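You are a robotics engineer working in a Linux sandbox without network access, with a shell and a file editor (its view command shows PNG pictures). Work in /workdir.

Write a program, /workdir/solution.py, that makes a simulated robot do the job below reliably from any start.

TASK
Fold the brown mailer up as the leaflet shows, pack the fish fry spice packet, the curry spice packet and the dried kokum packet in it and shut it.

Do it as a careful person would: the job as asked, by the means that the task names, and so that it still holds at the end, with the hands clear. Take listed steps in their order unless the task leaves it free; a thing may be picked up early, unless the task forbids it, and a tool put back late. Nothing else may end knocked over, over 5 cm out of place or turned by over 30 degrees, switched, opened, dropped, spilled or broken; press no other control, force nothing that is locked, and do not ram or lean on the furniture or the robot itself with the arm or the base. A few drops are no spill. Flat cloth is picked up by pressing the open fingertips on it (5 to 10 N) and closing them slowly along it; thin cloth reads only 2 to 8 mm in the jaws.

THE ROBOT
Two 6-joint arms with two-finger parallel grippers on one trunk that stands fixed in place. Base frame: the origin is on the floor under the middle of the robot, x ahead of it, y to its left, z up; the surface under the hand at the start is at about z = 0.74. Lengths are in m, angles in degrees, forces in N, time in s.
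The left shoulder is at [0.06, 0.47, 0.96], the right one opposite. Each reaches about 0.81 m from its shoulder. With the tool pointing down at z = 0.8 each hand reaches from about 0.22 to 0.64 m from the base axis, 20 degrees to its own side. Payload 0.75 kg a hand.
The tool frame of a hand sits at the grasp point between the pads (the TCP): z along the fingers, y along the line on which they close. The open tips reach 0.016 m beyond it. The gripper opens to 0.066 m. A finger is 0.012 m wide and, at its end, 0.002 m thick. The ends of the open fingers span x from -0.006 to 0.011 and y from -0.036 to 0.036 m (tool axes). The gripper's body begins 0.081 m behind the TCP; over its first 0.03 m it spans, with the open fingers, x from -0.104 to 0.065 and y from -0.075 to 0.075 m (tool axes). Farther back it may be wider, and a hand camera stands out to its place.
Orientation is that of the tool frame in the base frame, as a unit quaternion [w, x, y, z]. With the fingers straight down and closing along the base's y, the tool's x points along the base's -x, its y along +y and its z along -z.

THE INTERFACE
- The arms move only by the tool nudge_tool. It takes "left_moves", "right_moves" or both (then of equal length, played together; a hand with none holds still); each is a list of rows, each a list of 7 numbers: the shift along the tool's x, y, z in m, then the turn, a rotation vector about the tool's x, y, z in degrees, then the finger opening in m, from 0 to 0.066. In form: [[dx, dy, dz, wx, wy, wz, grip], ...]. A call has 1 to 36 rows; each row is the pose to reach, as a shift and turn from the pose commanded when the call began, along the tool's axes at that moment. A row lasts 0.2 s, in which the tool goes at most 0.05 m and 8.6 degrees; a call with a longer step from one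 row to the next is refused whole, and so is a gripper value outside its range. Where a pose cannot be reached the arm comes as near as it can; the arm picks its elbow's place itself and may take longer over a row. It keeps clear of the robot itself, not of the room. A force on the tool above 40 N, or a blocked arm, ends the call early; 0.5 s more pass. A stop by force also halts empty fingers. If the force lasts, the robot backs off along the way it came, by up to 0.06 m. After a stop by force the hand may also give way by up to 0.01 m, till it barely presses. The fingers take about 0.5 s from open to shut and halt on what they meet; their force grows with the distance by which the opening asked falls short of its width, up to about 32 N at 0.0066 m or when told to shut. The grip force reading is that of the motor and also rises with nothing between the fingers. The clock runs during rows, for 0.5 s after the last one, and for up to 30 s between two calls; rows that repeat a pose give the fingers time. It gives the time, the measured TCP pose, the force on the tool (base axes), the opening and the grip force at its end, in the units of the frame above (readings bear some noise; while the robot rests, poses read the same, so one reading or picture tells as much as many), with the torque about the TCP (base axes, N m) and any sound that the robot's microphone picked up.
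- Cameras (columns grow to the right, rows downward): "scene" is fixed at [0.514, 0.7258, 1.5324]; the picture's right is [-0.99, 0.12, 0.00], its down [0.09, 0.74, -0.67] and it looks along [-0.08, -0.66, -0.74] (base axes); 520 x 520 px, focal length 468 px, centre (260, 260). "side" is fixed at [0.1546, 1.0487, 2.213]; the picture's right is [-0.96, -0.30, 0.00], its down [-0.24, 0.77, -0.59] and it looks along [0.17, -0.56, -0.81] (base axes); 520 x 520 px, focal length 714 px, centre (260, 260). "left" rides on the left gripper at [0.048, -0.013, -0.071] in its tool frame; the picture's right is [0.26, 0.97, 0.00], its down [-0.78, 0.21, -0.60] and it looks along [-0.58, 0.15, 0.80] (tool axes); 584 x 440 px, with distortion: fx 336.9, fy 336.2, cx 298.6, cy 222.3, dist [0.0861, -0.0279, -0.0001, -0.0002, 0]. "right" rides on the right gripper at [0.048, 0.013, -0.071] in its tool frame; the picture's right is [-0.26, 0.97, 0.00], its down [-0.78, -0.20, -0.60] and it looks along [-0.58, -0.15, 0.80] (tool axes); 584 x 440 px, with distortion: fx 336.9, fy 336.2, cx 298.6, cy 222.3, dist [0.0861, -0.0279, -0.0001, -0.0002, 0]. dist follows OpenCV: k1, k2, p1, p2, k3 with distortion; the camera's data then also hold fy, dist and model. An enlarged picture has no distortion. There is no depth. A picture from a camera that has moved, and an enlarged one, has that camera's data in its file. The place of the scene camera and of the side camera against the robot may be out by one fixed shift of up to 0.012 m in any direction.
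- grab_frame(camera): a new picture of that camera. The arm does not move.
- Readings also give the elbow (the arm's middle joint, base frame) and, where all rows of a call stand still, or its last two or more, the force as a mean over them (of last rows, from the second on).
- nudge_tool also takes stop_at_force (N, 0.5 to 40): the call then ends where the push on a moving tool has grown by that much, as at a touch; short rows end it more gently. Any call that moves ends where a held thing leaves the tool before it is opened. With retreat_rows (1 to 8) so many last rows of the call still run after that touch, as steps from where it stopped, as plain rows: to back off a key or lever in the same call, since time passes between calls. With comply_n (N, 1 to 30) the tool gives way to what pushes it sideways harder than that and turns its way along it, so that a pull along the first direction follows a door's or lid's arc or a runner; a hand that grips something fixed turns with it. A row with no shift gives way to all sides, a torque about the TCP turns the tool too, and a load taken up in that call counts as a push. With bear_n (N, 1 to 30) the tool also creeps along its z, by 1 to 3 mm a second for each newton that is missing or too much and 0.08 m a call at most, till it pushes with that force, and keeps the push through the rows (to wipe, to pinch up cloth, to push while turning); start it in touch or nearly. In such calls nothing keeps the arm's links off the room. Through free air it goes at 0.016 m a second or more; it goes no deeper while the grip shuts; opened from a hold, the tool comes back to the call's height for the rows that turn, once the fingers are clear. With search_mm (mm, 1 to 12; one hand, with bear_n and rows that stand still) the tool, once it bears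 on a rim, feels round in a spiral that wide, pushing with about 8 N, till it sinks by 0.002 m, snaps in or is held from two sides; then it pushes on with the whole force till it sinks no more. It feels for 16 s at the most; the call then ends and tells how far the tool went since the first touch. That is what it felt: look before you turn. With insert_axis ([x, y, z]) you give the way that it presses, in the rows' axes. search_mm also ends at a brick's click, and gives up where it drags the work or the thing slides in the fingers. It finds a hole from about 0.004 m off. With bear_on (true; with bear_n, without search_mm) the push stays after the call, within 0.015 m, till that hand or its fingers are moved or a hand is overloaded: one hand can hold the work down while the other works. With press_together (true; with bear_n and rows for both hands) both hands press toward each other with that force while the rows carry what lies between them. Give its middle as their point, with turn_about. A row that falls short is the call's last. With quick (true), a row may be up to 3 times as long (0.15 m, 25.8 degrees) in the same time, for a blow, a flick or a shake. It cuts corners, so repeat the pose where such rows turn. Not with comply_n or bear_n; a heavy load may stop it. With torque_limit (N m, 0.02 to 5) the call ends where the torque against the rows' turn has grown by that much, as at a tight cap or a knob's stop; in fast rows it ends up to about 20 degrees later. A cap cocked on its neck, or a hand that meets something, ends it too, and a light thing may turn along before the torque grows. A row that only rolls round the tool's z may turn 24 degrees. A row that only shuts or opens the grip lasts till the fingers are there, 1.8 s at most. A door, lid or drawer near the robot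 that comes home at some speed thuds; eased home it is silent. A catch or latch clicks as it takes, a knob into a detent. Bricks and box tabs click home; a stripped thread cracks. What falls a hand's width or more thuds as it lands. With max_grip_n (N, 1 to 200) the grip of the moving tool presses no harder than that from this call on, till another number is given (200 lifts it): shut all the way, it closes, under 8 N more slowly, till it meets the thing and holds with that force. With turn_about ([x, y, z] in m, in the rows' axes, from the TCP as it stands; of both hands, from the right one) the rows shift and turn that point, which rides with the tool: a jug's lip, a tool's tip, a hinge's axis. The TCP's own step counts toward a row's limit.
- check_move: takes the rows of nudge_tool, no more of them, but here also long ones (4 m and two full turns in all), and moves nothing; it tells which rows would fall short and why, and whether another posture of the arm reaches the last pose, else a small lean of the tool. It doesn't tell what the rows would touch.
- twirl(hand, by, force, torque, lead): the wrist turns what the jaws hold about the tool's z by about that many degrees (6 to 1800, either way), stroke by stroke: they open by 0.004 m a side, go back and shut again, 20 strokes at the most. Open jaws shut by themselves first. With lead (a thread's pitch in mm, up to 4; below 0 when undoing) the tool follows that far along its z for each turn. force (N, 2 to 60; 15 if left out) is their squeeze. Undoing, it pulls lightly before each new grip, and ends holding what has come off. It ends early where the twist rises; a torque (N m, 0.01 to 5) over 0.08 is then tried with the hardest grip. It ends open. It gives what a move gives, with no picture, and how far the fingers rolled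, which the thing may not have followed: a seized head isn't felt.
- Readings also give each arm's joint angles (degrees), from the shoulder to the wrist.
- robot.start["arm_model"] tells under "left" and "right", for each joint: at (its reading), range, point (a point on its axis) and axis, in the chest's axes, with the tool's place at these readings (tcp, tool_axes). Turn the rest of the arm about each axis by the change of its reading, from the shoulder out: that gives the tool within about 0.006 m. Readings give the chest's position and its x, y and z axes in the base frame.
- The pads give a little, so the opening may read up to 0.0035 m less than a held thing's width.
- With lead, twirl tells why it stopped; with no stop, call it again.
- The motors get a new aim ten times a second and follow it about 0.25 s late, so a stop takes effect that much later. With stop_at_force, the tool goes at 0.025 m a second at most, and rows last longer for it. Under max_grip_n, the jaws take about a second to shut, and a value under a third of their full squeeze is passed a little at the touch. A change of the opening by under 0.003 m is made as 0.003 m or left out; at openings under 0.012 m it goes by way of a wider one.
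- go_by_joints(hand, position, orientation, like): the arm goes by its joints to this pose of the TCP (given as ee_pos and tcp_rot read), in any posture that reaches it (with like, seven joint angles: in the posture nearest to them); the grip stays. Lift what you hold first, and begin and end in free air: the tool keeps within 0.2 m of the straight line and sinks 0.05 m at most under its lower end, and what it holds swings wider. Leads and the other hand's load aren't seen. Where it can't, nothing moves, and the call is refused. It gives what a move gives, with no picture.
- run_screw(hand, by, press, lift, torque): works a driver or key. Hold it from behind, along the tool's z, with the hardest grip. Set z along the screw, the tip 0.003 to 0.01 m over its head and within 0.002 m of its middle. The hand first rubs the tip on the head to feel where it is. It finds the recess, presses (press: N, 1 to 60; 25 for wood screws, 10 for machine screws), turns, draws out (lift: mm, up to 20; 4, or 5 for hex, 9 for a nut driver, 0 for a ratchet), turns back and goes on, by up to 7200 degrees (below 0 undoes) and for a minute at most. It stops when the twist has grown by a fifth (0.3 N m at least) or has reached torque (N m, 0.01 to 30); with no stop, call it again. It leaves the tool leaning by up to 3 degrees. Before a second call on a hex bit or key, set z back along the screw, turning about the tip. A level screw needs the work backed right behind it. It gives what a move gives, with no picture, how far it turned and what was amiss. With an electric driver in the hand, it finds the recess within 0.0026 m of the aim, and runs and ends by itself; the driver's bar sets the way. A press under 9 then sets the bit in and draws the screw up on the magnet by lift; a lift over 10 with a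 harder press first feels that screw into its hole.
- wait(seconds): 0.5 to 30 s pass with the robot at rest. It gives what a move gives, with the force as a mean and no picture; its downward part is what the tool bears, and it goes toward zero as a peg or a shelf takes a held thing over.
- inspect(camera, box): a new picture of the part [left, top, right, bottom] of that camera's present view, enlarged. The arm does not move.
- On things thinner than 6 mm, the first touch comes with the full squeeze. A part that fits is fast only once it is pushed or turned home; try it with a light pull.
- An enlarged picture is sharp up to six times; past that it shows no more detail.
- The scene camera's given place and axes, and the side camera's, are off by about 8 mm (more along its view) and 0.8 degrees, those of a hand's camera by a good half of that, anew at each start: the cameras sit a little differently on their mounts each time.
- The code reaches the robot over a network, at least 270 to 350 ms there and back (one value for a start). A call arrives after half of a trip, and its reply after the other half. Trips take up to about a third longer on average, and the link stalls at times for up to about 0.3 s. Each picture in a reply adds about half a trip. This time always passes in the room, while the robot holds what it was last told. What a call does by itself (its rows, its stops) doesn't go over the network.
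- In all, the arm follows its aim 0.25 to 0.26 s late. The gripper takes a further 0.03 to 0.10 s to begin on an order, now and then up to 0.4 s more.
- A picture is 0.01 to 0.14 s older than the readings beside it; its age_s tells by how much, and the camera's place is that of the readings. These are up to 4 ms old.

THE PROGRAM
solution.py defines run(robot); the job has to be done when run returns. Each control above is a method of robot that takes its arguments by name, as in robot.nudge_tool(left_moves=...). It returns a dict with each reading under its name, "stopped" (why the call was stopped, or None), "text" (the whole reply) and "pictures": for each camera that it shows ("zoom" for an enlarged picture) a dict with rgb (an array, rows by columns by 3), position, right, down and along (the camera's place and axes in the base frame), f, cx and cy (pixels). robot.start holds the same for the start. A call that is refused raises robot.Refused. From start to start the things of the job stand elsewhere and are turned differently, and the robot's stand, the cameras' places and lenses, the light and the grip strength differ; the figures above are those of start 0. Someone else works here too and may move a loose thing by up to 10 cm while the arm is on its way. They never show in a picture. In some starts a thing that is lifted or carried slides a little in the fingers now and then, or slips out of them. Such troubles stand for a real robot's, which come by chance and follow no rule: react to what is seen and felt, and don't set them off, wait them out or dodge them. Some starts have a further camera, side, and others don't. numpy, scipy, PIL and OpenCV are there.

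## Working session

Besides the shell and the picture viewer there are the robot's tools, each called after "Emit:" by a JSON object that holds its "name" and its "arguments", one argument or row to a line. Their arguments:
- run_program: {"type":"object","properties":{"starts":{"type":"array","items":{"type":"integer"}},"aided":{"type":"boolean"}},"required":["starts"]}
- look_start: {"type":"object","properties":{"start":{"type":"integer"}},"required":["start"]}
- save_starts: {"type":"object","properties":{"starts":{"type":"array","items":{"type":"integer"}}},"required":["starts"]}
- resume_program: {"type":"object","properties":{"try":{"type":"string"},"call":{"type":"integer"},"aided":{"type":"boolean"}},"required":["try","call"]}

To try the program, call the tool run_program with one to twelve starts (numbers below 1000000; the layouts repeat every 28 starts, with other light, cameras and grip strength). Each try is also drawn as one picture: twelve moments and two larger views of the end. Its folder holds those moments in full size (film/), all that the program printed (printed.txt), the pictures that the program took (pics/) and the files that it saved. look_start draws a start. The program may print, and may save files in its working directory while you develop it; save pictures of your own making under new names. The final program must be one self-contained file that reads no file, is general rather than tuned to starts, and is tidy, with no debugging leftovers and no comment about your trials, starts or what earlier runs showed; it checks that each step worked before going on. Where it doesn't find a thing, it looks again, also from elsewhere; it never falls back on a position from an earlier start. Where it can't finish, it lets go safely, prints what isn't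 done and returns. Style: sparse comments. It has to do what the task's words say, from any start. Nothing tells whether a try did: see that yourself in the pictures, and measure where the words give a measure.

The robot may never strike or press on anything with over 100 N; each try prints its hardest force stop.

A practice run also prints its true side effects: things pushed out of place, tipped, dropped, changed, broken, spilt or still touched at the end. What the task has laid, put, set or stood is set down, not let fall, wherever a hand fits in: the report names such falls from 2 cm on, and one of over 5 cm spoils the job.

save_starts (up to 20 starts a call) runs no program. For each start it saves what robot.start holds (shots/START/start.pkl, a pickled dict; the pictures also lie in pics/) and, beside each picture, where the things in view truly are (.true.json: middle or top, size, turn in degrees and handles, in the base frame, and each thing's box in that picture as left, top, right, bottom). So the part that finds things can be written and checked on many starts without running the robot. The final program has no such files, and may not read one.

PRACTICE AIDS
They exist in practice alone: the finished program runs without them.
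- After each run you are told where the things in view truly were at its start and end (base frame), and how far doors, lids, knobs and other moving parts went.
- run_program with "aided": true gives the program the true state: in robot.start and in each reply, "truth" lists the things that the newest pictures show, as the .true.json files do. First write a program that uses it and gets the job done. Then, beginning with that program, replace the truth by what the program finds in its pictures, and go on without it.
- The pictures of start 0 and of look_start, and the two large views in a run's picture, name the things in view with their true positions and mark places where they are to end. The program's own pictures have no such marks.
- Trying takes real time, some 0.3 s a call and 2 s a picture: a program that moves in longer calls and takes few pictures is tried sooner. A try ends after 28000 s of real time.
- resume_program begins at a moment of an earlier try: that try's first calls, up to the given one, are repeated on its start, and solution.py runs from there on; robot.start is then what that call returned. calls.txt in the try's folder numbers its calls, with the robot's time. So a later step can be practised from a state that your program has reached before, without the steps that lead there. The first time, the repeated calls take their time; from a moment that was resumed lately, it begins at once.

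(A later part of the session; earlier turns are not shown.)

```bash
cd /workdir; cut -c1-220 runs/094_start125/notes.txt | sed -n '/farthest.*back=1[0-9][0-9]/,/>> right_ears/p' | head -60; cut -c1-200 runs/094_start123/notes.txt | sed -n '/>> fold_tuck/,$p' | grep -vE '^[0-9]+ \(\(' | head -50
```

```text
77 farthest w 2.9 | 380 236 -1 3/0 back=143 lbe=-17 lid=-51 lwing=-22 rbe=-17
83 look l 63/129/131 -4 1 -0.0 back=73(73) lid=-24(-24) lbe=-7 lwing=6? rbe=-5(-4)
jump left True [ 1. -0.  5.]
91 look l 131 -3 1 0.7 back=73 lid=-23 tuck=-3 lbe=-8(-4) lwing=16(1)? rbe=-5(-4)
jump right True [-5.  5. -6.]
96 look l 136 -3 1 0.7 back=73(73) lid=-24(-24) tuck=-3 lbe=-7 lwing=21(1)? rbe=-5(-4)
hold off [-0. -2.  4.]
99 pinched 2.1 | 398 236 -1 -6/0 back=74 lbe=-4 lid=-24 lwing=5 rbe=-4
101 farthest w 2.3 | 397 237 -1 -5/0 back=147 lbe=-28 lid=-42 lwing=-9 rbe=-28 rwing=-3
jump left False [-3. -0. -6.]
108 look l 70/144/146 -4 1 0.3 back=79(79) lid=-29(-29) tuck=-4 lbe=-14 lwing=11(-4)? rbe=-13(-13)
108 220s >> front_wall
113 look l 140 -1 1 0.2 back=80(79) lid=-30(-29) tuck=-4? lbe=-16? lwing=16? rbe=-13(-13)
hold off [-4. -2.  4.]
118 pried -8.0/0.4 -0.2/0.5 30.3/41.2 | 396 236 -1 -5/0 back=79 lfe=69 rbe=-13
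121 look l 118/125/124 -2 1 0.8 back=80(79) lid=-31(-29)? tuck=-4? lfe=39(33) lbe=-16? lwing=16? rbe=-12(-13)
124 pinched 2.1 | 396 236 -1 -4/0 back=79 lfe=51 rbe=-13
125 farthest w 7.5 | 403 237 1 -7/1 back=79 front=39 lbe=-13 lfe=45 rbe=-13 rout=2
130 look l 83/108 -5 3 0.1 front=19(17) back=79(79) lid=-31(-29) tuck=-4? lfe=35(30) lbe=-16 lwing=15? rbe=-12(-13)
134 look l 118 -6 2 0.1 front=19(17) back=79(79) lid=-30(-29) tuck=-4? lfe=35(30) lbe=-16 lwing=15? rbe=-11(-13)
hold off [ 1. -3.  5.]
139 front held | 420 229 1 -13/1 back=79 front=122 lbe=-13 lfe=7 lid=-29 rbe=-13 rout=2
143 look l -45/-42/-23/-13/m53/m52/m123/m133 -5 1 0.7 front=70(70) back=79(79) lid=-30(-29) tuck=-4? lfe=22(18) lbe=-15 lwing=14(-4)? rbe=-12(-13)
jump left True [-4.  0. -1.]
153 look l 146/m131 -5 2 0.8 front=71(70) back=77 lid=-28 tuck=-4 lfe=22(18) lbe=-16 lwing=19(-4)? rbe=-14(-13)
154 318s >> hold_front
156 look l 190/m176 -5 2 0.6 front=70 back=77 lid=-28 lfe=22(18) lbe=-12 lwing=19(-4)? rbe=-15(-13)
jump right True [ 2.  1. -4.]
160 front pinched 2.6 | 399 231 -1 -7/0 back=76 front=89 lfe=18 rbe=-13
162 look l 179 -4 1 0.3 front=89(88) back=76(76) lid=-28 tuck=-3 lfe=19(18) lbe=-12 lwing=17? rbe=-13(-13)
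162 330s >> left_ears
165 flap pinched 3.9 | 400 228 0 -7/0 back=75 front=89 lbe=-13 lfe=172 rbe=-13
166 flap free | 400 228 -1 -7/0 back=75 front=89 lbe=-13 lfe=94 rbe=-13
168 look l 142 -3 1 0.2 front=89(89) back=76(75) lid=-28 tuck=-3? lfe=98(94) lbe=-13 lwing=19(-4)? rbe=-13(-13)
171 flap pinched 3.6 | 400 228 0 -7/0 back=89 front=90 lbe=172 lfe=94 lwing=-15 rbe=-13
172 flap free | 400 228 -1 -8/0 back=83 front=90 lbe=95 lfe=94 lwing=-4 rbe=-13
174 look l 146 -3 1 1.0 front=90(90) back=83(83) lid=-27 tuck=-6? lfe=101(94) lbe=93(95) lwing=20(-4)? rfe=-3(-1) rbe=-13(-13)
174 356s >> left_side
176 look l 42/36/27/28/117/132/134 -2 -0 0.9 front=90(90) back=83(83) lid=-26(-27) tuck=-7? lfe=96(94) lbe=95 ltop=3? lwing=-5 rfe=-3(-1)? rbe=-13(-13)
181 pried -7.8/0.9 0.6/0.8 19.4/51.3 | 401 227 -1 -8/0 back=82 front=90 lbe=95 lfe=94 lin=27 ltop=16 rbe=-13
184 look l 71/72/69 -1 -3 1.0 front=91(90) back=83(82) lid=-29(-27) tuck=-7? lfe=95(94) lbe=92 lin=14(8)? lwing=-11 rfe=-3(-1)? rbe=-13(-13)?
187 rolled | 401 226 -1 -8/0 back=82 front=90 lbe=90 lfe=92 lin=132 lout=90 ltop=22 lwing=-4 rbe=-13
187 386s >> left_latch
189 pinched up [-19.8 109.1  14.4] low [-19.7 100.8  14.3] F [ 3.  0. -0.] click 0 | 400 227 0 -7/0 back=82 front=90 lbe=90 lfe=90 lin=121 lout=90 ltop=58 lwing=-4 rbe=-13
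191 pushed up [-21.3 120.8  19.4] low [-21.5 100.9  19.3] F [ 2. -8. -3.] click 0 | 400 227 0 -7/0 back=82 front=90 lbe=90 lfe=90 lin=122 lout=90 ltop=57 lwing=-4 rbe=-13
192 dragged up [-21.8 120.9  11.7] low [-21.9 101.1  11.7] F [-0. -6.  4.] click 0 | 399 228 -1 -7/0 back=82 front=90 lbe=90 lfe=90 lin=120 lout=90 ltop=60 lwing=-4 rbe=-13
194 hover up [ 31.  104.4  90.4] low [-11.9  91.2  67.8] F [-3. -8.  4.] click 0 | 399 228 -1 -7/0 back=82 front=90 lbe=89 lfe=90 lid=-27 lin=104 lout=87 ltop=35 lwing=-4
195 landed up [ 31.8 106.1  80.6] low [-11.1  93.6  58.1] F [-0. -6.  2.] click 0 | 399 228 -1 -7/0 back=83 front=89 lbe=90 lfe=90 lid=-27 lin=125 lout=90 ltop=45 lwing=-4
196 closed up [ 32.  103.   78.6] low [-9.7 95.  56.7] F [ 0. -8.  5.] click 0 | 399 228 -1 -7/0 back=83 front=89 lbe=90 lfe=90 lid=-27 lin=123 lout=90 ltop=52 lwing=-4
197 pressed up [ 32.4 102.8  76.5] low [-10.5  94.7  53.7] F [ -4. -10.  28.] click 0 | 399 228 -1 -7/0 back=83 front=89 lbe=89 lfe=89 lid=-27 lin=105 lout=90 ltop=71 lwing=-4
198 closed up [ 28.6 102.5  77.3] low [-13.2  97.3  55.8] F [ 2. -9. -2.] click 0 | 399 229 0 -6/0 back=83 front=89 lbe=90 lfe=90 lid=-27 lin=111 lout=90 ltop=69 lwing=-4
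199 pressed up [ 28.1 102.5  73.1] low [-15.1  97.4  51. ] F [-6. -8. 23.] click 1 | 398 230 -1 -5/0 back=87 front=89 lbe=89 lfe=89 lid=-27 lin=86 lout=90 ltop=95 lwing=-4
204 422s >> right_ears
291 582s >> fold_tuck
296 look l 84/m66 1 3 0.5 front=90(89) back=89(89) lid=-31(-32) tuck=-5 lfe=89 lbe=89 lout=90 ltop=92(93) lin=90 lwing=4(-3) rfe=89(90) rbe=89(90) rout=89(90) rtop=91(94) rin=91(85)
hold off [ 1. -3.  6.]
299 pinched 1.9 | 323 109 -1 2/0 back=89 front=89 lid=-32 lwing=-3 rbe=90 rfe=90 rin=85 rout=90 rtop=94 tuck=-3
301 farthest w 1.9 | 324 109 -1 2/0 lid=14 lin=87 ltop=92 lwing=-13 rbe=90 rfe=90 rin=85 rout=90 rtop=94 tuck=131
306 look l -16/42/82/48 -0 5 -0.3 front=90(90) back=89(90) tuck=76(76) lfe=89 lbe=89 lout=90 ltop=92 lin=90 lwing=6(-3) rfe=89(90) rbe=89(90) rout=89(90) rtop=91(94) rin=90(85) rwing=5(-0)
306 620s >> left_wing
314 look l 76 0 5 -0.8 front=90(90) back=89(90) lid=3(1) tuck=72(76) lfe=89(90) lbe=89 lout=90 ltop=92(92) lin=90(87) lwing=10 rfe=89(90) rbe=89 rout=89(90) rtop=91(95) rin=90(85) rwing=4
hold off [ 0. -2.  0.]
317 flap pinched 0.0 | 307 95 -1 3/0 back=91 front=89 lbe=90 lfe=90 lid=3 lin=87 lout=90 ltop=92 lwing=13 rfe=90 rin=85
318 flap free | 305 97 -1 5/0 back=91 front=89 lfe=90 lid=5 lin=87 lout=90 ltop=92 lwing=13 rfe=90 rin=85 rtop=94
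326 look l 17/41/20/m103/m109/m79 4 -1 0.6 front=90(89) back=89 tuck=70(73) lfe=89(90) lbe=89(90) lout=90(90) ltop=92(92) lin=90(88) lwing=11(13) rfe=89 rbe=89 rout=89 rtop=91(94) rin=90 rwing=5(-0)
330 REACH right row 3 (row 3: the arm would meet the robot's body; short by 0.004 m and 0.0 degrees)
332 look l 90/m75 2 1 -0.0 front=90(90) back=89(90) tuck=71(73) lfe=89(90) lbe=89 lout=90 ltop=92(92) lin=90 lwing=12(13) rfe=89(90) rbe=89 rout=89(90) rtop=91(94) rin=90(85) rwing=5
hold off [-1. -3.  4.]
335 flap pinched 4.8 | 305 97 0 5/0 back=90 front=90 lbe=90 lid=3 lin=88 ltop=92 lwing=172 rfe=90 rin=86 rtop=94 tuck=73
336 flap free | 305 97 -1 5/0 back=90 front=90 lfe=90 lid=3 ltop=91 lwing=93 rfe=90 rin=86 rout=90 rtop=93 tuck=73
jump right True [2. 2. 2.]
339 690s >> right_wing
343 REACH left  row 3 (row 3: the arm would meet the robot's body; short by 0.007 m and 1.0 degrees)
345 look r 83 -1 -1 -0.4 front=90(89) back=89(90) lid=4(3) tuck=70(73) lfe=89(90) lbe=89 lout=90(90) ltop=92(91) lin=90(88) lwing=95(93)? rfe=89(90) rbe=89 rout=89 rtop=91(93) rin=90 rwing=5
hold off [1. 4. 2.]
348 flap pinched 3.8 | 301 97 0 4/0 back=91 front=90 lfe=90 lid=7 ltop=91 rbe=90 rin=87 rout=90 rtop=93 rwing=172 tuck=71
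349 flap free | 301 97 -1 4/0 back=91 front=90 lfe=90 lid=4 lin=89 lout=90 ltop=91 lwing=93 rtop=93 rwing=93 tuck=71
jump left True [3. 1. 5.]
354 720s >> shut
356 look l 59/m44 -1 2 -0.1 front=90(89) back=89(91) lid=6(4) tuck=65(71) lfe=89(90) lbe=89(90) lout=90(90) ltop=92(91) lin=90(89) lwing=101(93) rfe=89 rbe=89 rout=89 rtop=91 rin=90 rwing=94(93)
358 astride | 300 98 -1 4/0 back=91 front=89 lbe=90 lid=4 lin=89 lout=90 ltop=91 lwing=93 rtop=93 rwing=93 tuck=71
359 tuck in | 299 98 -1 4/0 back=91 front=90 lfe=90 lid=34 lin=89 lout=90 ltop=91 lwing=93 rtop=93 rwing=93 tuck=112
365 pressed 1 | 296 100 -1 4/0 back=91 front=89 lbe=90 lfe=90 lid=92 lin=89 lout=90 ltop=91 lwing=93 rwing=93 tuck=88
366 left | 296 100 -1 4/0 back=91 front=89 lbe=90 lfe=90 lid=91 lin=89 lout=90 ltop=91 lwing=93 rtop=93 tuck=88
368 look l -18/-8/44/62 2 1 -0.1 front=90(89) back=89(91) lid=93(91) tuck=92(88)? lfe=89(90) lbe=89(90) lout=90(90) ltop=92(91) lin=90(89) lwing=90(93)? rfe=89 rbe=89 rout=89 rtop=91(93) rin=90 rwing=
374 759s >> end
END 296 100 -1 4/0 lbe=90 lfe=90 lin=89 lout=90 ltop=91 lwing=93 rfe=90 rin=87 rout=90 rtop=93 rwing=93
```

```bash
cd /workdir; sed -n '/>> left_wing/,/flap free/p' runs/094_start123/log.txt | cut -c1-250;  sed -n '/>> left_wing/,/flap free/p' runs/094_start117/log.txt | cut -c1-250; grep -B3 '>> left_wing' runs/094_start117/notes.txt | cut -c1-250
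```

```text
## 306 620s >> left_wing
307 623s r [317  13 870] [1 0 0] F [ 0  0 -2] w0.0  | 324 109 -1 2/0 front=90 ltop=92 lwing=-3 rbe=90 rfe=90 rin=85 rout=90 rtop=95 tuck=76
308 627s r [258 -65 903] [ 0 -1 -1] F [ 2  4 -2] w0.0  | 324 109 -1 2/0 lfe=90 lout=90 ltop=92 lwing=-3 rbe=90 rfe=90 rin=85 rout=90 rtop=95 tuck=76
309 629s r [282 108 910] [0 0 1] F [-1 -5 -1] w0.0  | 324 109 -1 2/0 back=90 front=90 lfe=90 ltop=92 lwing=-3 rfe=90 rin=85 rtop=95 tuck=76
310 630s r [282 109 830] [1 2 0] F [0 2 1] w0.0  | 324 109 -1 2/0 back=90 front=90 lfe=90 lin=87 lout=90 ltop=92 rfe=90 rin=85 rtop=95 tuck=76
311 632s r [282 106 820] [ 0 -1 -2] F [-1  1 17] w0.0  | 324 109 -1 2/0 back=90 front=90 lfe=90 lin=87 ltop=92 rfe=90 rin=85 rout=90 rtop=95 tuck=76
312 633s r [282 106 820] [ 0 -1  0] F [ 0  0 18] w0.0  | 324 109 -1 2/0 back=90 front=90 lfe=90 lin=87 ltop=92 rfe=90 rin=85 rout=90 rtop=95 tuck=76
313 635s l [277 270 924] [-2  0 -1] F [ 0  0 -1] w65.9  | 324 109 -1 2/0 back=90 front=90 lfe=90 lin=87 ltop=92 rfe=90 rin=85 rout=90 rtop=95 tuck=76
## 314 look l 76 0 5 -0.8 front=90(90) back=89(90) lid=3(1) tuck=72(76) lfe=89(90) lbe=89 lout=90 ltop=92(92) lin=90(87) lwing=10 rfe=89(90) rbe=89 rout=89(90) rtop=91(95) rin=90(85) rwing=4
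## hold off [ 0. -2.  0.]
315 638s l [407 304 899] [0 1 1] F [-3  0  1] w0.0  | 324 109 -1 2/0 back=90 front=90 lfe=90 lin=87 ltop=92 lwing=-3 rfe=90 rin=85 rout=90 rtop=95
316 642s l [368 203 876] [1 4 2] F [-1  2  1] w43.5  | 308 95 0 3/0 back=91 front=89 lbe=90 lfe=90 lid=14 lin=87 lout=90 ltop=92 lwing=22 rin=85 tuck=75
317 644s l [367 201 875] [ 0 -1  1] F [0 0 0] w0.0  | 307 95 -1 3/0 back=91 front=89 lbe=90 lfe=90 lid=3 lin=87 lout=90 ltop=92 lwing=13 rfe=90 rin=85
## 317 flap pinched 0.0 | 307 95 -1 3/0 back=91 front=89 lbe=90 lfe=90 lid=3 lin=87 lout=90 ltop=92 lwing=13 rfe=90 rin=85
318 647s l [359 272 893] [ 0  0 -1] F [ 3 -1 -2] w65.6  | 305 97 -1 5/0 back=91 front=89 lfe=90 lid=5 lin=87 lout=90 ltop=92 lwing=13 rfe=90 rin=85 rtop=94
## 318 flap free | 305 97 -1 5/0 back=91 front=89 lfe=90 lid=5 lin=87 lout=90 ltop=92 lwing=13 rfe=90 rin=85 rtop=94
## 312 618s >> left_wing
313 622s r [319  13 871] [1 0 0] F [-1  0 -2] w0.0  | 326 106 -1 1/0 front=89 lid=2 ltop=93 lwing=-4 rbe=90 rfe=90 rin=85 rout=90 rtop=95 tuck=75
314 626s r [261 -65 903] [-1 -2 -1] F [ 1  4 -2] w0.0  | 326 106 -1 1/0 lfe=90 lout=90 ltop=93 lwing=-4 rbe=90 rfe=90 rin=85 rout=90 rtop=95 tuck=75
315 628s r [278 110 911] [-1  2  2] F [ 0 -4  1] w0.0  | 326 106 -1 1/0 back=90 front=89 lfe=90 lid=2 lin=86 ltop=93 lwing=-4 rfe=90 rtop=95 tuck=75
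316 629s r [279 109 832] [0 1 2] F [0 1 1] w0.0  | 326 106 -1 1/0 back=90 front=89 lfe=90 lid=2 lin=86 lout=90 ltop=93 rfe=90 rin=85 rtop=95 tuck=75
317 630s r [279 107 823] [ 0 -1  1] F [ 1  1 17] w0.0  | 326 106 -1 1/0 back=90 front=90 lfe=90 lid=2 lin=86 ltop=93 rfe=90 rin=85 rout=90 rtop=95 tuck=75
318 632s l [272 263 924] [-2  1 -1] F [1 0 1] w65.8  | 326 106 -1 1/0 back=90 front=90 lfe=90 lid=2 lin=86 ltop=93 rfe=90 rin=85 rout=90 rtop=95 tuck=75
## 319 look l 60/m14 -5 10 2.5 front=89(90) back=89(90) lid=3(2) tuck=73(75) lfe=90(90) lbe=90 lout=91 ltop=91(93) lin=91(86) lwing=-14 rfe=90(90) rbe=90 rout=89(90) rtop=91(95) rin=90(85) rwing=12?
## hold off [ 1. -2.  4.]
320 635s l [394 309 897] [ 0  1 -2] F [-3  0  1] w0.0  | 326 106 0 1/0 back=90 front=90 lfe=90 lid=2 lin=86 ltop=93 lwing=-4 rfe=90 rin=85 rtop=95 tuck=75
321 640s l [357 203 873] [-1  1  0] F [-2  2  0] w44.1  | 326 106 0 1/0 back=91 front=90 lbe=90 lid=4 lin=87 lout=90 ltop=93 lwing=4 rfe=90 rtop=95 tuck=75
322 642s l [360 204 875] [ 1 -2  1] F [ 1 -2  0] w2.6  | 325 106 0 1/1 back=91 front=90 lbe=90 lid=8 lin=87 lout=90 ltop=93 lwing=4 rfe=90 rtop=95 tuck=75
## 322 flap pinched 2.6 | 325 106 0 1/1 back=91 front=90 lbe=90 lid=8 lin=87 lout=90 ltop=93 lwing=4 rfe=90 rtop=95 tuck=75
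323 645s l [348 275 892] [-1  0 -1] F [ 2 -2 -3] w66.1  | 325 106 -1 1/0 back=91 front=89 lfe=90 lid=4 lin=87 ltop=93 lwing=4 rfe=90 rin=85 rtop=95 tuck=75
## 323 flap free | 325 106 -1 1/0 back=91 front=89 lfe=90 lid=4 lin=87 ltop=93 lwing=4 rfe=90 rin=85 rtop=95 tuck=75
305 pinched 2.0 | 326 108 0 1/0 back=89 front=89 lid=-30 lwing=-4 rbe=90 rfe=90 rin=84 rout=90 rtop=95 tuck=-3
307 farthest w 2.0 | 327 108 -1 1/0 lid=15 lin=86 ltop=93 lwing=-12 rbe=90 rfe=90 rin=84 rout=90 rtop=95 tuck=131
312 look l 13/60/61/60/m-3/m24/m40/m42 -5 8 2.6 front=89(89) back=89(90) tuck=74(75) lfe=90 lbe=90 lout=91 ltop=91 lin=91 lwing=-15(-4) rfe=89(90) rbe=90(90) rout=89(90) rtop=91(95) rin=90(84) rwing=10(-0)
312 618s >> left_wing
```

```bash
cd /workdir; sed -n 140,385p src/c_sight.py
```

```text
    base = list(PANELS).index('base')
    pieces += [(base, [(-0.009, y), (0.009, y)], (0, np.sign(y)), True) for y in (SLOT, -SLOT)]
    panel, ends, out, crease = map(np.array, zip(*pieces))
    return panel, np.pad(ends, ((0, 0), (0, 0), (0, 1))), np.pad(out, ((0, 0), (0, 1))), crease


LINES = cut_lines()


def depths(rays, axes, shifts):
    """How far along the rays, in their own lengths, each panel is met."""
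    result = np.full((len(PANELS), len(rays)), np.inf)
    for i, (_, _, _, outline) in enumerate(PANELS.values()):
        t = (shifts[i] @ axes[i][:, 2]) / (rays @ axes[i][:, 2] + 1e-12)
        local = ((rays * t[:, None] - shifts[i]) @ axes[i])[:, None, :2] - outline
        sides = np.roll(outline, -1, 0) - np.array(outline)
        turns = np.sign(sides[:, 0] * local[..., 1] - sides[:, 1] * local[..., 0])
        inside = (np.abs(turns.sum(1)) == len(outline)) & (t > 0)
        result[i, inside] = t[inside]
    return result


def mailer_shape(picture, placed, angles):
    """The mailer's visible lines; placed(x) gives each panel's axes and shift in the camera's axes."""
    def shape(x):
        panel, ends, out, crease = LINES
        bend = np.clip(np.r_[0, angles(x)][panel], -100, 100) * crease
        axes, shifts = placed(x)
        middle = np.einsum('nij,nj->ni', axes[panel], ends.mean(1)) + shifts[panel]
        outward = np.einsum('nij,nj->ni', axes[panel], out)
        facing = -np.sign((axes[panel][:, :, 2] * middle).sum(1))
        distance = np.linalg.norm(middle, axis=1)
        seen = depths(middle, axes, shifts).min(0) > 1 - 0.005 / distance
        backed = np.isfinite(depths(middle + outward * 0.004, axes, shifts).min(0))
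        slant = -(outward * middle).sum(1) / distance * ~crease
        mitre = UP - out * np.tan(np.radians(bend / 2))[:, None]
        pick = np.r_[np.flatnonzero(seen), np.flatnonzero(seen & (slant > 0.25))]
        cut = np.arange(len(pick)) >= seen.sum()
        side = np.where((slant[pick] > 0) & ~cut, -1, 1) * facing[pick]
        ends = ends[pick] + (side[:, None] * HALF * mitre[pick])[:, None]
        panel, crease, backed, bent = panel[pick], crease[pick], backed[pick], np.abs(bend[pick]) > 20
        raised = (middle[pick] - shifts[0]) @ axes[0][:, 2] > 0.004

        def ends_at(y):
            axes, shifts = placed(y)
            return np.einsum('nij,nkj->nki', axes[panel], ends) + shifts[panel][:, None]

        def rate(pixels, normals, offsets):
            light, warm, free = picture.across(pixels, normals, offsets, picture.light, picture.warm, picture.free)
            outline = (1.5 * drop(warm, 1.6) - 0.5 * drop(warm, 4.5)) / 0.18
            line = dip(light, 1.8) / np.where(crease, 0.06, 0.15)[:, None]
            step = drop(light, 1.2) / 0.2
            outline = np.maximum(outline, np.maximum(step / 4, -dip(light, 1.6) / 0.25) * raised[:, None])
            scores = np.select([kind[:, None] for kind in (cut, crease & bent, crease, backed)],
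                               [0.6 * step, 0.5 * line + 1.5 * np.abs(step), line, np.maximum(line, np.abs(step))],
                               outline)
            scores = scores * (minimum_filter1d(free, 5, axis=1) > 0.8)
            return scores, np.where(crease | backed | cut, 15, 40), np.where(backed & ~crease, 1.3, 0.9)

        return ends_at, (middle - outward * 0.004)[pick], rate
    return shape


def finger_edge(side, front, outer, back):
    """Point on one of an open finger's four long edges, so far back from its tip, in the tool's axes."""
    return [0.0075 + 0.215 * back if front else -0.002 - 0.346 * back,
            side * (0.0357 + 0.4 * back if outer else 0.033 + 0.092 * back), 0.016 - back]


def finger_shape(picture, seen):
    """The outline of the open fingers; seen(x, points) takes points from the tool's axes to the camera's."""
    ends = []
    for side in (1, -1):
        ends += [[finger_edge(side, edge, edge, back + step) for step in (0.001, 0.008)]
                 for edge in (True, False) for back in (0, 0.008, 0.016, 0.024)]
        ends += [[(x + step, side * 0.033, 0.016) for step in (0, 0.0038)] for x in (-0.001, 0.0028)]
    ends = np.array(ends)
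    back = 0.02 - ends[:, :, 2].mean(1)
    inner = np.column_stack([np.full(len(ends), 0.003), np.sign(ends[:, 0, 1]) * (0.034 + 0.2 * back), 0.016 - back])

    def rate(pixels, normals, offsets):
        light, = picture.across(pixels, normals, offsets, picture.light)
        within = ((pixels > 3) & (pixels < np.array(picture.light.shape[::-1]) - 4)).all((1, 2))
        return -drop(light, 1.0) / 0.7 * within[:, None], np.full(len(light), 60), np.full(len(light), 0.8)

    return lambda x: (lambda y: seen(y, ends), seen(x, inner), rate)


def covered(picture, axes, shifts):
    """Warmth of the unmasked pixels within the outline of panels that are given in the camera's axes."""
    mask = np.zeros(picture.free.shape, np.uint8)
    for (_, _, _, outline), turn, shift in zip(PANELS.values(), axes, shifts):
        cv2.fillConvexPoly(mask, picture.pixels(outline @ turn[:, :2].T + shift).round().astype(np.int32), 1)
    return picture.warm[(mask * picture.free > 0.5) & (picture.light > np.percentile(picture.light, 75) - 0.6)]


def find_mailer(picture, place, axes, angles, guess, shift, turn):
    """The place and turn near a guess at which the mailer's outline best matches a picture."""
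    panel, ends, out, crease = LINES
    pick = ~crease | (np.abs(np.r_[0, list(angles.values())][panel]) > 20)
    turns, shifts = (np.array(a)[panel[pick]] for a in zip(*frames(angles).values()))
    layers = np.dstack([cv2.GaussianBlur(picture.warm, (0, 0), 2), picture.free])

    def rate(pose, xs, width):
        spots = np.array([(pose[0] + x, pose[1] + y, TABLE) for x in xs for y in xs]) - place
        inner, outer = (picture.sample(layers, picture.pixels(
            (spots @ axes)[:, None] + (np.einsum('nij,nj->ni', turns, (ends.mean(1) + d * out)[pick]) + shifts)
            @ rot_z(pose[2]).T @ axes)) for d in (-width, width))
        scores = (np.clip(inner[..., 0] - outer[..., 0], -0.2, 0.2) * inner[..., 1] * outer[..., 1]).sum(1)
        return scores.max(), (*(spots[scores.argmax()] + place)[:2], pose[2])

    def best(pose, shift, turn, width):
        return sorted((rate((*pose[:2], pose[2] + yaw), np.arange(-shift, shift + 1e-6, width), width)
                       for yaw in np.arange(-turn, turn + 1, 400 * width)), reverse=True)

    return np.array(max(best(pose, 0.012, 4, 0.004)[0] for _, pose in best(guess, shift, turn, 0.012)[:4])[1])


class Scene:
    """One joint estimate of the arms' and cameras' errors, the mailer's place and its creases' angles."""

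    CREASES = list(PANELS)[1:]
    ARM = [0.4, 0.4, 0.5, 2.5, 2.5, 2.5] + [0.0025] * 3 + [0.005] * 3 + [0.005] * 3
    JITTER = [0.0008] * 3 + [0.003] * 3
    POSE = slice(30, 33)

    def __init__(self, rig):
        self.rig = rig
        self.cov = np.diag(self.ARM * 2 + [1, 1, 90] + [0.2] * len(self.CREASES)) ** 2
        self.x = np.zeros(len(self.cov))
        self.mounted, self.level, self.locked = set(), {}, set()

    @property
    def pose(self):
        return self.x[self.POSE].copy()

    @property
    def angles(self):
        return dict(zip(self.CREASES, self.x[33:]))

    def assume(self, index, value, doubt):
        self.x[index] = value
        self.cov[index] = self.cov[:, index] = 0
        self.cov[index, index] = doubt ** 2

    def expect(self, doubt, **angles):
        for name, angle in angles.items():
            self.assume(33 + self.CREASES.index(name), angle, doubt)

    def lock(self, **angles):
        self.expect(0.7, **angles)
        self.locked.update(angles)

    def expect_pose(self, pose=None, shift=0.006, turn=2.5):
        for i, (value, doubt) in enumerate(zip(self.pose if pose is None else pose, (shift, shift, turn))):
            self.assume(30 + i, value, doubt)

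    def camera(self, arm, picture):
        """Functions of the estimate: the camera's place and axes in the tool's frame and in the room."""
        p, axes = arm.reading()
        place, turned = axes.T @ (picture.place - p), axes.T @ picture.axes
        first = 0 if arm.side > 0 else 15

        def on_tool(x):
            return place + x[first + 9:first + 12], rot(x[first + 12:first + 15]) @ turned

        def in_room(x):
            (p, axes), (c, view) = arm.read(x[first:first + 9]), on_tool(x)
            jitter = np.r_[x[len(self.x):], np.zeros(6)]
            return p + axes @ c + jitter[:3], rot(jitter[3:6]) @ axes @ view

        return on_tool, in_room

    def snap(self, arm):
        """Take a picture with the fingers open; the first ones also show how the camera sits on the hand."""
        picture = Picture(self.rig.robot.grab_frame(camera=arm.name)['pictures'][arm.name])
        on_tool, in_room = self.camera(arm, picture)

        def seen(x, points):
            place, axes = on_tool(x)
            return (points - place) @ axes

        if arm not in self.mounted:
            x, cov, score = fit(picture, finger_shape(picture, seen), self.x, self.cov)
            note(f'fingers {score:.0f}')  #dev
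            if score > 25:
                self.x, self.cov = x, cov
                self.mounted.add(arm)
        for side in (1, -1):
            picture.hide(seen(self.x, np.array([finger_edge(side, front, outer, back) for front in (True, False)
                                                for outer in (True, False) for back in (0, 0.055)])))
        self.latest = picture, in_room
        return self.latest

    def packet(self, name, height, may_lean=False):
        """Fit a packet to the latest picture."""
        picture, in_room = self.latest
        return find_packet(picture, *in_room(self.x), name, height, may_lean)

    def loosen(self):
        """Allow for the mailer having shifted and its raised panels having settled."""
        raised = [name not in self.locked and on(self.angles, name, *np.mean(PANELS[name][3], 0))[2] > 0.004
                  for name in self.CREASES]
        self.cov += np.diag(np.r_[np.zeros(30), 0.003, 0.003, 1, 3 * np.array(raised)]) ** 2

    def look(self, arm, shift=0.11, turn=28, trust=0, **guesses):
        """Fit the mailer to a new picture from this hand, and tell whether it was made out.

        It may have gone by shift and turn. Guesses give for some creases a row of angles to start from;
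        the last of them is the likeliest, and is favoured by trust.
        """
        picture, in_room = self.snap(arm)
        n, fits, before = len(self.x), [], (self.x, self.cov)

        def placed(x):
            place, axes = in_room(x)
            yaw, origin = rot_z(x[32]), np.array([x[30], x[31], TABLE])
            turns, shifts = map(np.array, zip(*frames(dict(zip(self.CREASES, x[33:]))).values()))
            return axes.T @ yaw @ turns, (shifts @ yaw.T + origin - place) @ axes

        BEFORE.append(dict(x=self.x.copy(), cov=self.cov.copy(), shot=len(SHOTS) - 1, guesses=dict(guesses, shift=shift, turn=turn), level=dict(self.level)))  #dev
        starts = [dict(zip(guesses, angles)) for angles in zip(*guesses.values())] or [{}]
        spot = find_mailer(picture, *in_room(self.x), {**self.angles, **starts[-1]}, self.pose, shift, turn)
        far = np.abs((spot - self.pose) / [0.005, 0.005, 2.5]).max() > 1
        for moved, angles in product((False, True) if far else (False,), starts):
            self.x, self.cov = (a.copy() for a in before)
            self.expect(9, **angles)
            if moved:
                self.expect_pose(spot, 0.02, 3)
            x, cov, score = fit(picture, mailer_shape(picture, placed, lambda x: x[33:n]), np.r_[self.x, np.zeros(6)],
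                                block_diag(self.cov, np.diag(self.JITTER) ** 2), 25 if moved else 60)
            warmth = covered(picture, *placed(x))
            card = np.clip((warmth - self.level.get(arm.name, -np.inf)) / 0.05, -1, 1).sum() / 400
            odds = card * (arm.name in self.level) - 12 * moved + trust * (angles is starts[-1])
            fits.append((score + odds, score, x[:n], cov[:n, :n], warmth))
            fits[-1] += (getattr(picture, 'shown', None), moved)  #dev
        _, score, x, cov, warmth = max(fits, key=lambda result: result[0])[:5]
        self.scores = ['%s%.0f' % ('m' * f[-1], f[0] - max(fits, key=lambda result: result[0])[0] + score) for f in fits]  #dev
        self.picture, self.score, picture.shown, self.card = picture, score, *max(fits, key=lambda result: result[0])[5:]  #dev
        found = score >= 24
        self.x, self.cov = (x, cov) if found else before
        if found:
            self.level[arm.name] = np.percentile(warmth, 35) - 0.085
            self.rig.left.error, self.rig.right.error = x[:9], x[15:24]
        self.report(arm)  #dev
        return found
```

```bash
cd /workdir; for d in runs/094_* runs/093_start1{28,29,31,32,33,34,36}; do echo -n "${d: -8} "; sed -n '/>> pack/,$p' $d/notes.txt | grep -E 'look|>>' | awk '/>>/{printf "| %s ", substr($4,1,6); next} {printf "%s(%s,%s,%.0f) ", $3,$5,$6,$7}' | sed -E 's/^\| pack .*(l\([^)]*\) r\([^)]*\) \| fold_t)/\1/'; echo; done | cut -c1-220
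```

```text
start100 l(-3,-0,-0) r(-2,-0,-0) | fold_t l(-5,-2,0) l(-5,1,-1) | left_w l(-5,0,1) | right_ r(-1,-3,-0) | shut l(-1,-4,-1) l(-1,-3,-1) | end 
start108 l(0,-2,-0) r(-0,-1,-1) | fold_t l(-1,2,-0) l(1,-1,0) | left_w l(-2,1,1) | right_ r(-4,-4,-1) | shut l(-1,-2,-0) l(1,-3,-1) | end 
start117 l(2,5,2) r(2,4,2) | fold_t l(-1,5,2) l(-5,8,3) | left_w l(-5,10,2) l(4,3,1) l(1,7,2) | right_ r(-2,1,-1) | shut l(1,2,-0) l(2,3,0) | end 
start121 l(-5,4,0) r(-4,2,0) | fold_t l(-5,2,0) l(-6,4,-1) | left_w l(-5,7,-0) | right_ r(-5,-0,-0) | shut l(-5,-0,-0) l(-4,-1,0) | end 
start123 l(1,4,0) r(2,3,0) | fold_t l(1,3,0) l(-0,5,-0) | left_w l(0,5,-1) l(4,-1,1) l(2,1,-0) | right_ r(-1,-1,-0) | shut l(-1,2,-0) l(2,1,-0) | end 
start124 l(10,3,1) r(12,2,0) | fold_t l(11,1,0) l(12,3,-0) | left_w l(11,2,0) | right_ r(14,3,1) | shut l(10,1,1) l(15,-1,0) | end 
start125 l(-3,5,1) r(-3,3,1) | fold_t l(-4,1,1) l(-3,3,0) | left_w l(-4,5,2) | right_ r(-1,1,0) | shut l(-5,5,1) l(-4,3,-0) | end 
start126 l(5,0,1) r(3,-0,0) | fold_t l(3,1,0) l(3,4,-0) | left_w l(3,3,0) | right_ r(2,-3,0) | shut l(1,2,1) l(8,-0,0) | end 
start127 l(1,1,1) r(1,1,1) | fold_t l(-0,4,2) l(2,5,2) | left_w l(1,7,2) | right_ r(0,2,-0) | shut l(1,3,-0) l(2,0,0) | end 
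start130 l(3,-8,0) r(2,-7,1) | fold_t l(-0,-4,1) l(1,-2,-0) | left_w l(1,-1,1) | right_ r(0,-7,-0) | shut l(1,-4,1) l(1,-3,-1) | end 
start135 l(3,1,1) r(4,-1,0) | fold_t l(3,-1,1) l(1,-2,2) | left_w l(-0,1,2) | right_ r(4,-1,2) | shut l(1,1,2) l(5,-2,1) | end 
4_start6 l(-5,1,0) r(-5,-1,-0) | fold_t l(-7,-3,0) l(-6,0,-1) | left_w l(-7,1,0) | right_ r(-6,-7,-2) | shut l(-9,-0,1) l(-6,-2,-0) | end 
start128 l(-3,0,-0) r(-2,-1,-0) | fold_t l(-5,-2,0) l(-4,-2,-1) | left_w l(-4,1,-0) | right_ r(-0,0,-0) | shut l(-3,-2,-0) l(-2,-4,-0) | end 
start129 l(-1,2,1) r(-1,0,0) | fold_t l(-3,0,1) l(-1,0,-0) | left_w l(-0,2,0) | right_ r(0,-0,1) | shut l(0,-1,1) l(-2,-1,-0) | end 
start131 l(5,3,0) r(7,2,0) | fold_t l(4,2,0) l(5,2,0) | left_w l(4,4,2) | right_ r(6,2,0) | shut l(4,1,1) l(5,0,-0) | end 
start132 l(2,2,1) r(1,1,0) | fold_t l(1,0,1) l(1,1,0) | left_w l(1,1,1) | right_ r(-5,-4,-1) | shut l(0,-1,1) l(4,-3,0) | end 
start133 l(0,1,-0) r(1,-1,-0) | fold_t l(-2,-3,0) l(-0,-3,1) | left_w l(1,4,-0) | right_ r(3,-2,-0) | shut l(0,-4,-0) l(1,-4,-1) | end 
start134 l(7,-2,1) r(6,-2,0) | fold_t l(5,-0,1) l(4,2,1) | left_w l(4,3,1) | right_ r(7,1,1) | shut l(6,-2,1) l(5,0,-0) | end 
start136 l(2,2,-0) r(2,0,0) | fold_t l(1,-1,1) l(1,-2,1) | left_w l(0,0,0) | right_ r(1,-3,0) | shut l(2,-5,-0) l(2,-3,0) | end 
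```

```bash
cd /workdir && ls && ls old && wc -l src/*.py && cat mk.sh
```

```text
lg
mk.sh
n2
nt
old
pics
runs
shots
sm
sn
solution.py
src
start0
tools
view
zm
base0.py
base1.py
e1.py
e2.py
e3.py
final_089.py
final_092_untested.py
kin0.py
mot.py
src_066
src_067
src_069
src_073
src_079
src_080
src_083
src_087
src_088
src_089
src_090
src_091
src_093
x_exp_042.py
  321 src/a_core.py
   53 src/b_model.py
  385 src/c_sight.py
   70 src/d_packets.py
  943 src/m_steps.py
   15 src/n_run.py
   89 src/z_dev.py
 1876 total
#!/usr/bin/env python3
# ./mk.sh [stop=STAGE] [from=RUNPREFIX:CHECKPOINT[:STAGE]]
import sys,glob,pickle,base64,ast
if sys.argv[1:]==['final']:
    import re
    s=''.join(l for f in sorted(glob.glob('/workdir/src/[a-x]*.py')) for l in open(f) if not l.rstrip().endswith('#dev'))
    s=re.sub(r'\n\n\n(    def )',r'\n\n\1',s); ast.parse(s)
    assert not re.search(r'\b(note|say|zoom|mark|BEFORE|SHOTS|terr)\b|self\.m\(',s),re.findall(r'.*\b(?:note|say|zoom|mark|BEFORE|SHOTS|terr)\b.*',s)
    open('/workdir/solution.py','w').write(s); print(s.count('\n'),'lines'); sys.exit()
o=dict(a.split('=') for a in sys.argv[1:]); s=''.join(open(f).read() for f in sorted(glob.glob('/workdir/src/*.py'))); R=None
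if 'from' in o:
    r,c,*st=o['from'].split(':'); d=sorted(glob.glob(f'/workdir/runs/{r}*'))[-1]; b=pickle.load(open(d+'/check.pkl','rb'))[c]; R=((st or [c])[0],base64.b64encode(b).decode()); print('resume',d.split('/')[-1],'call',pickle.loads(b)['n'])
s+=f'TRIES={o.get("tries",2)}\nSTOP={o.get("stop")!r}\nRESUME={R!r}\n'; ast.parse(s); open('/workdir/solution.py','w').write(s)
```

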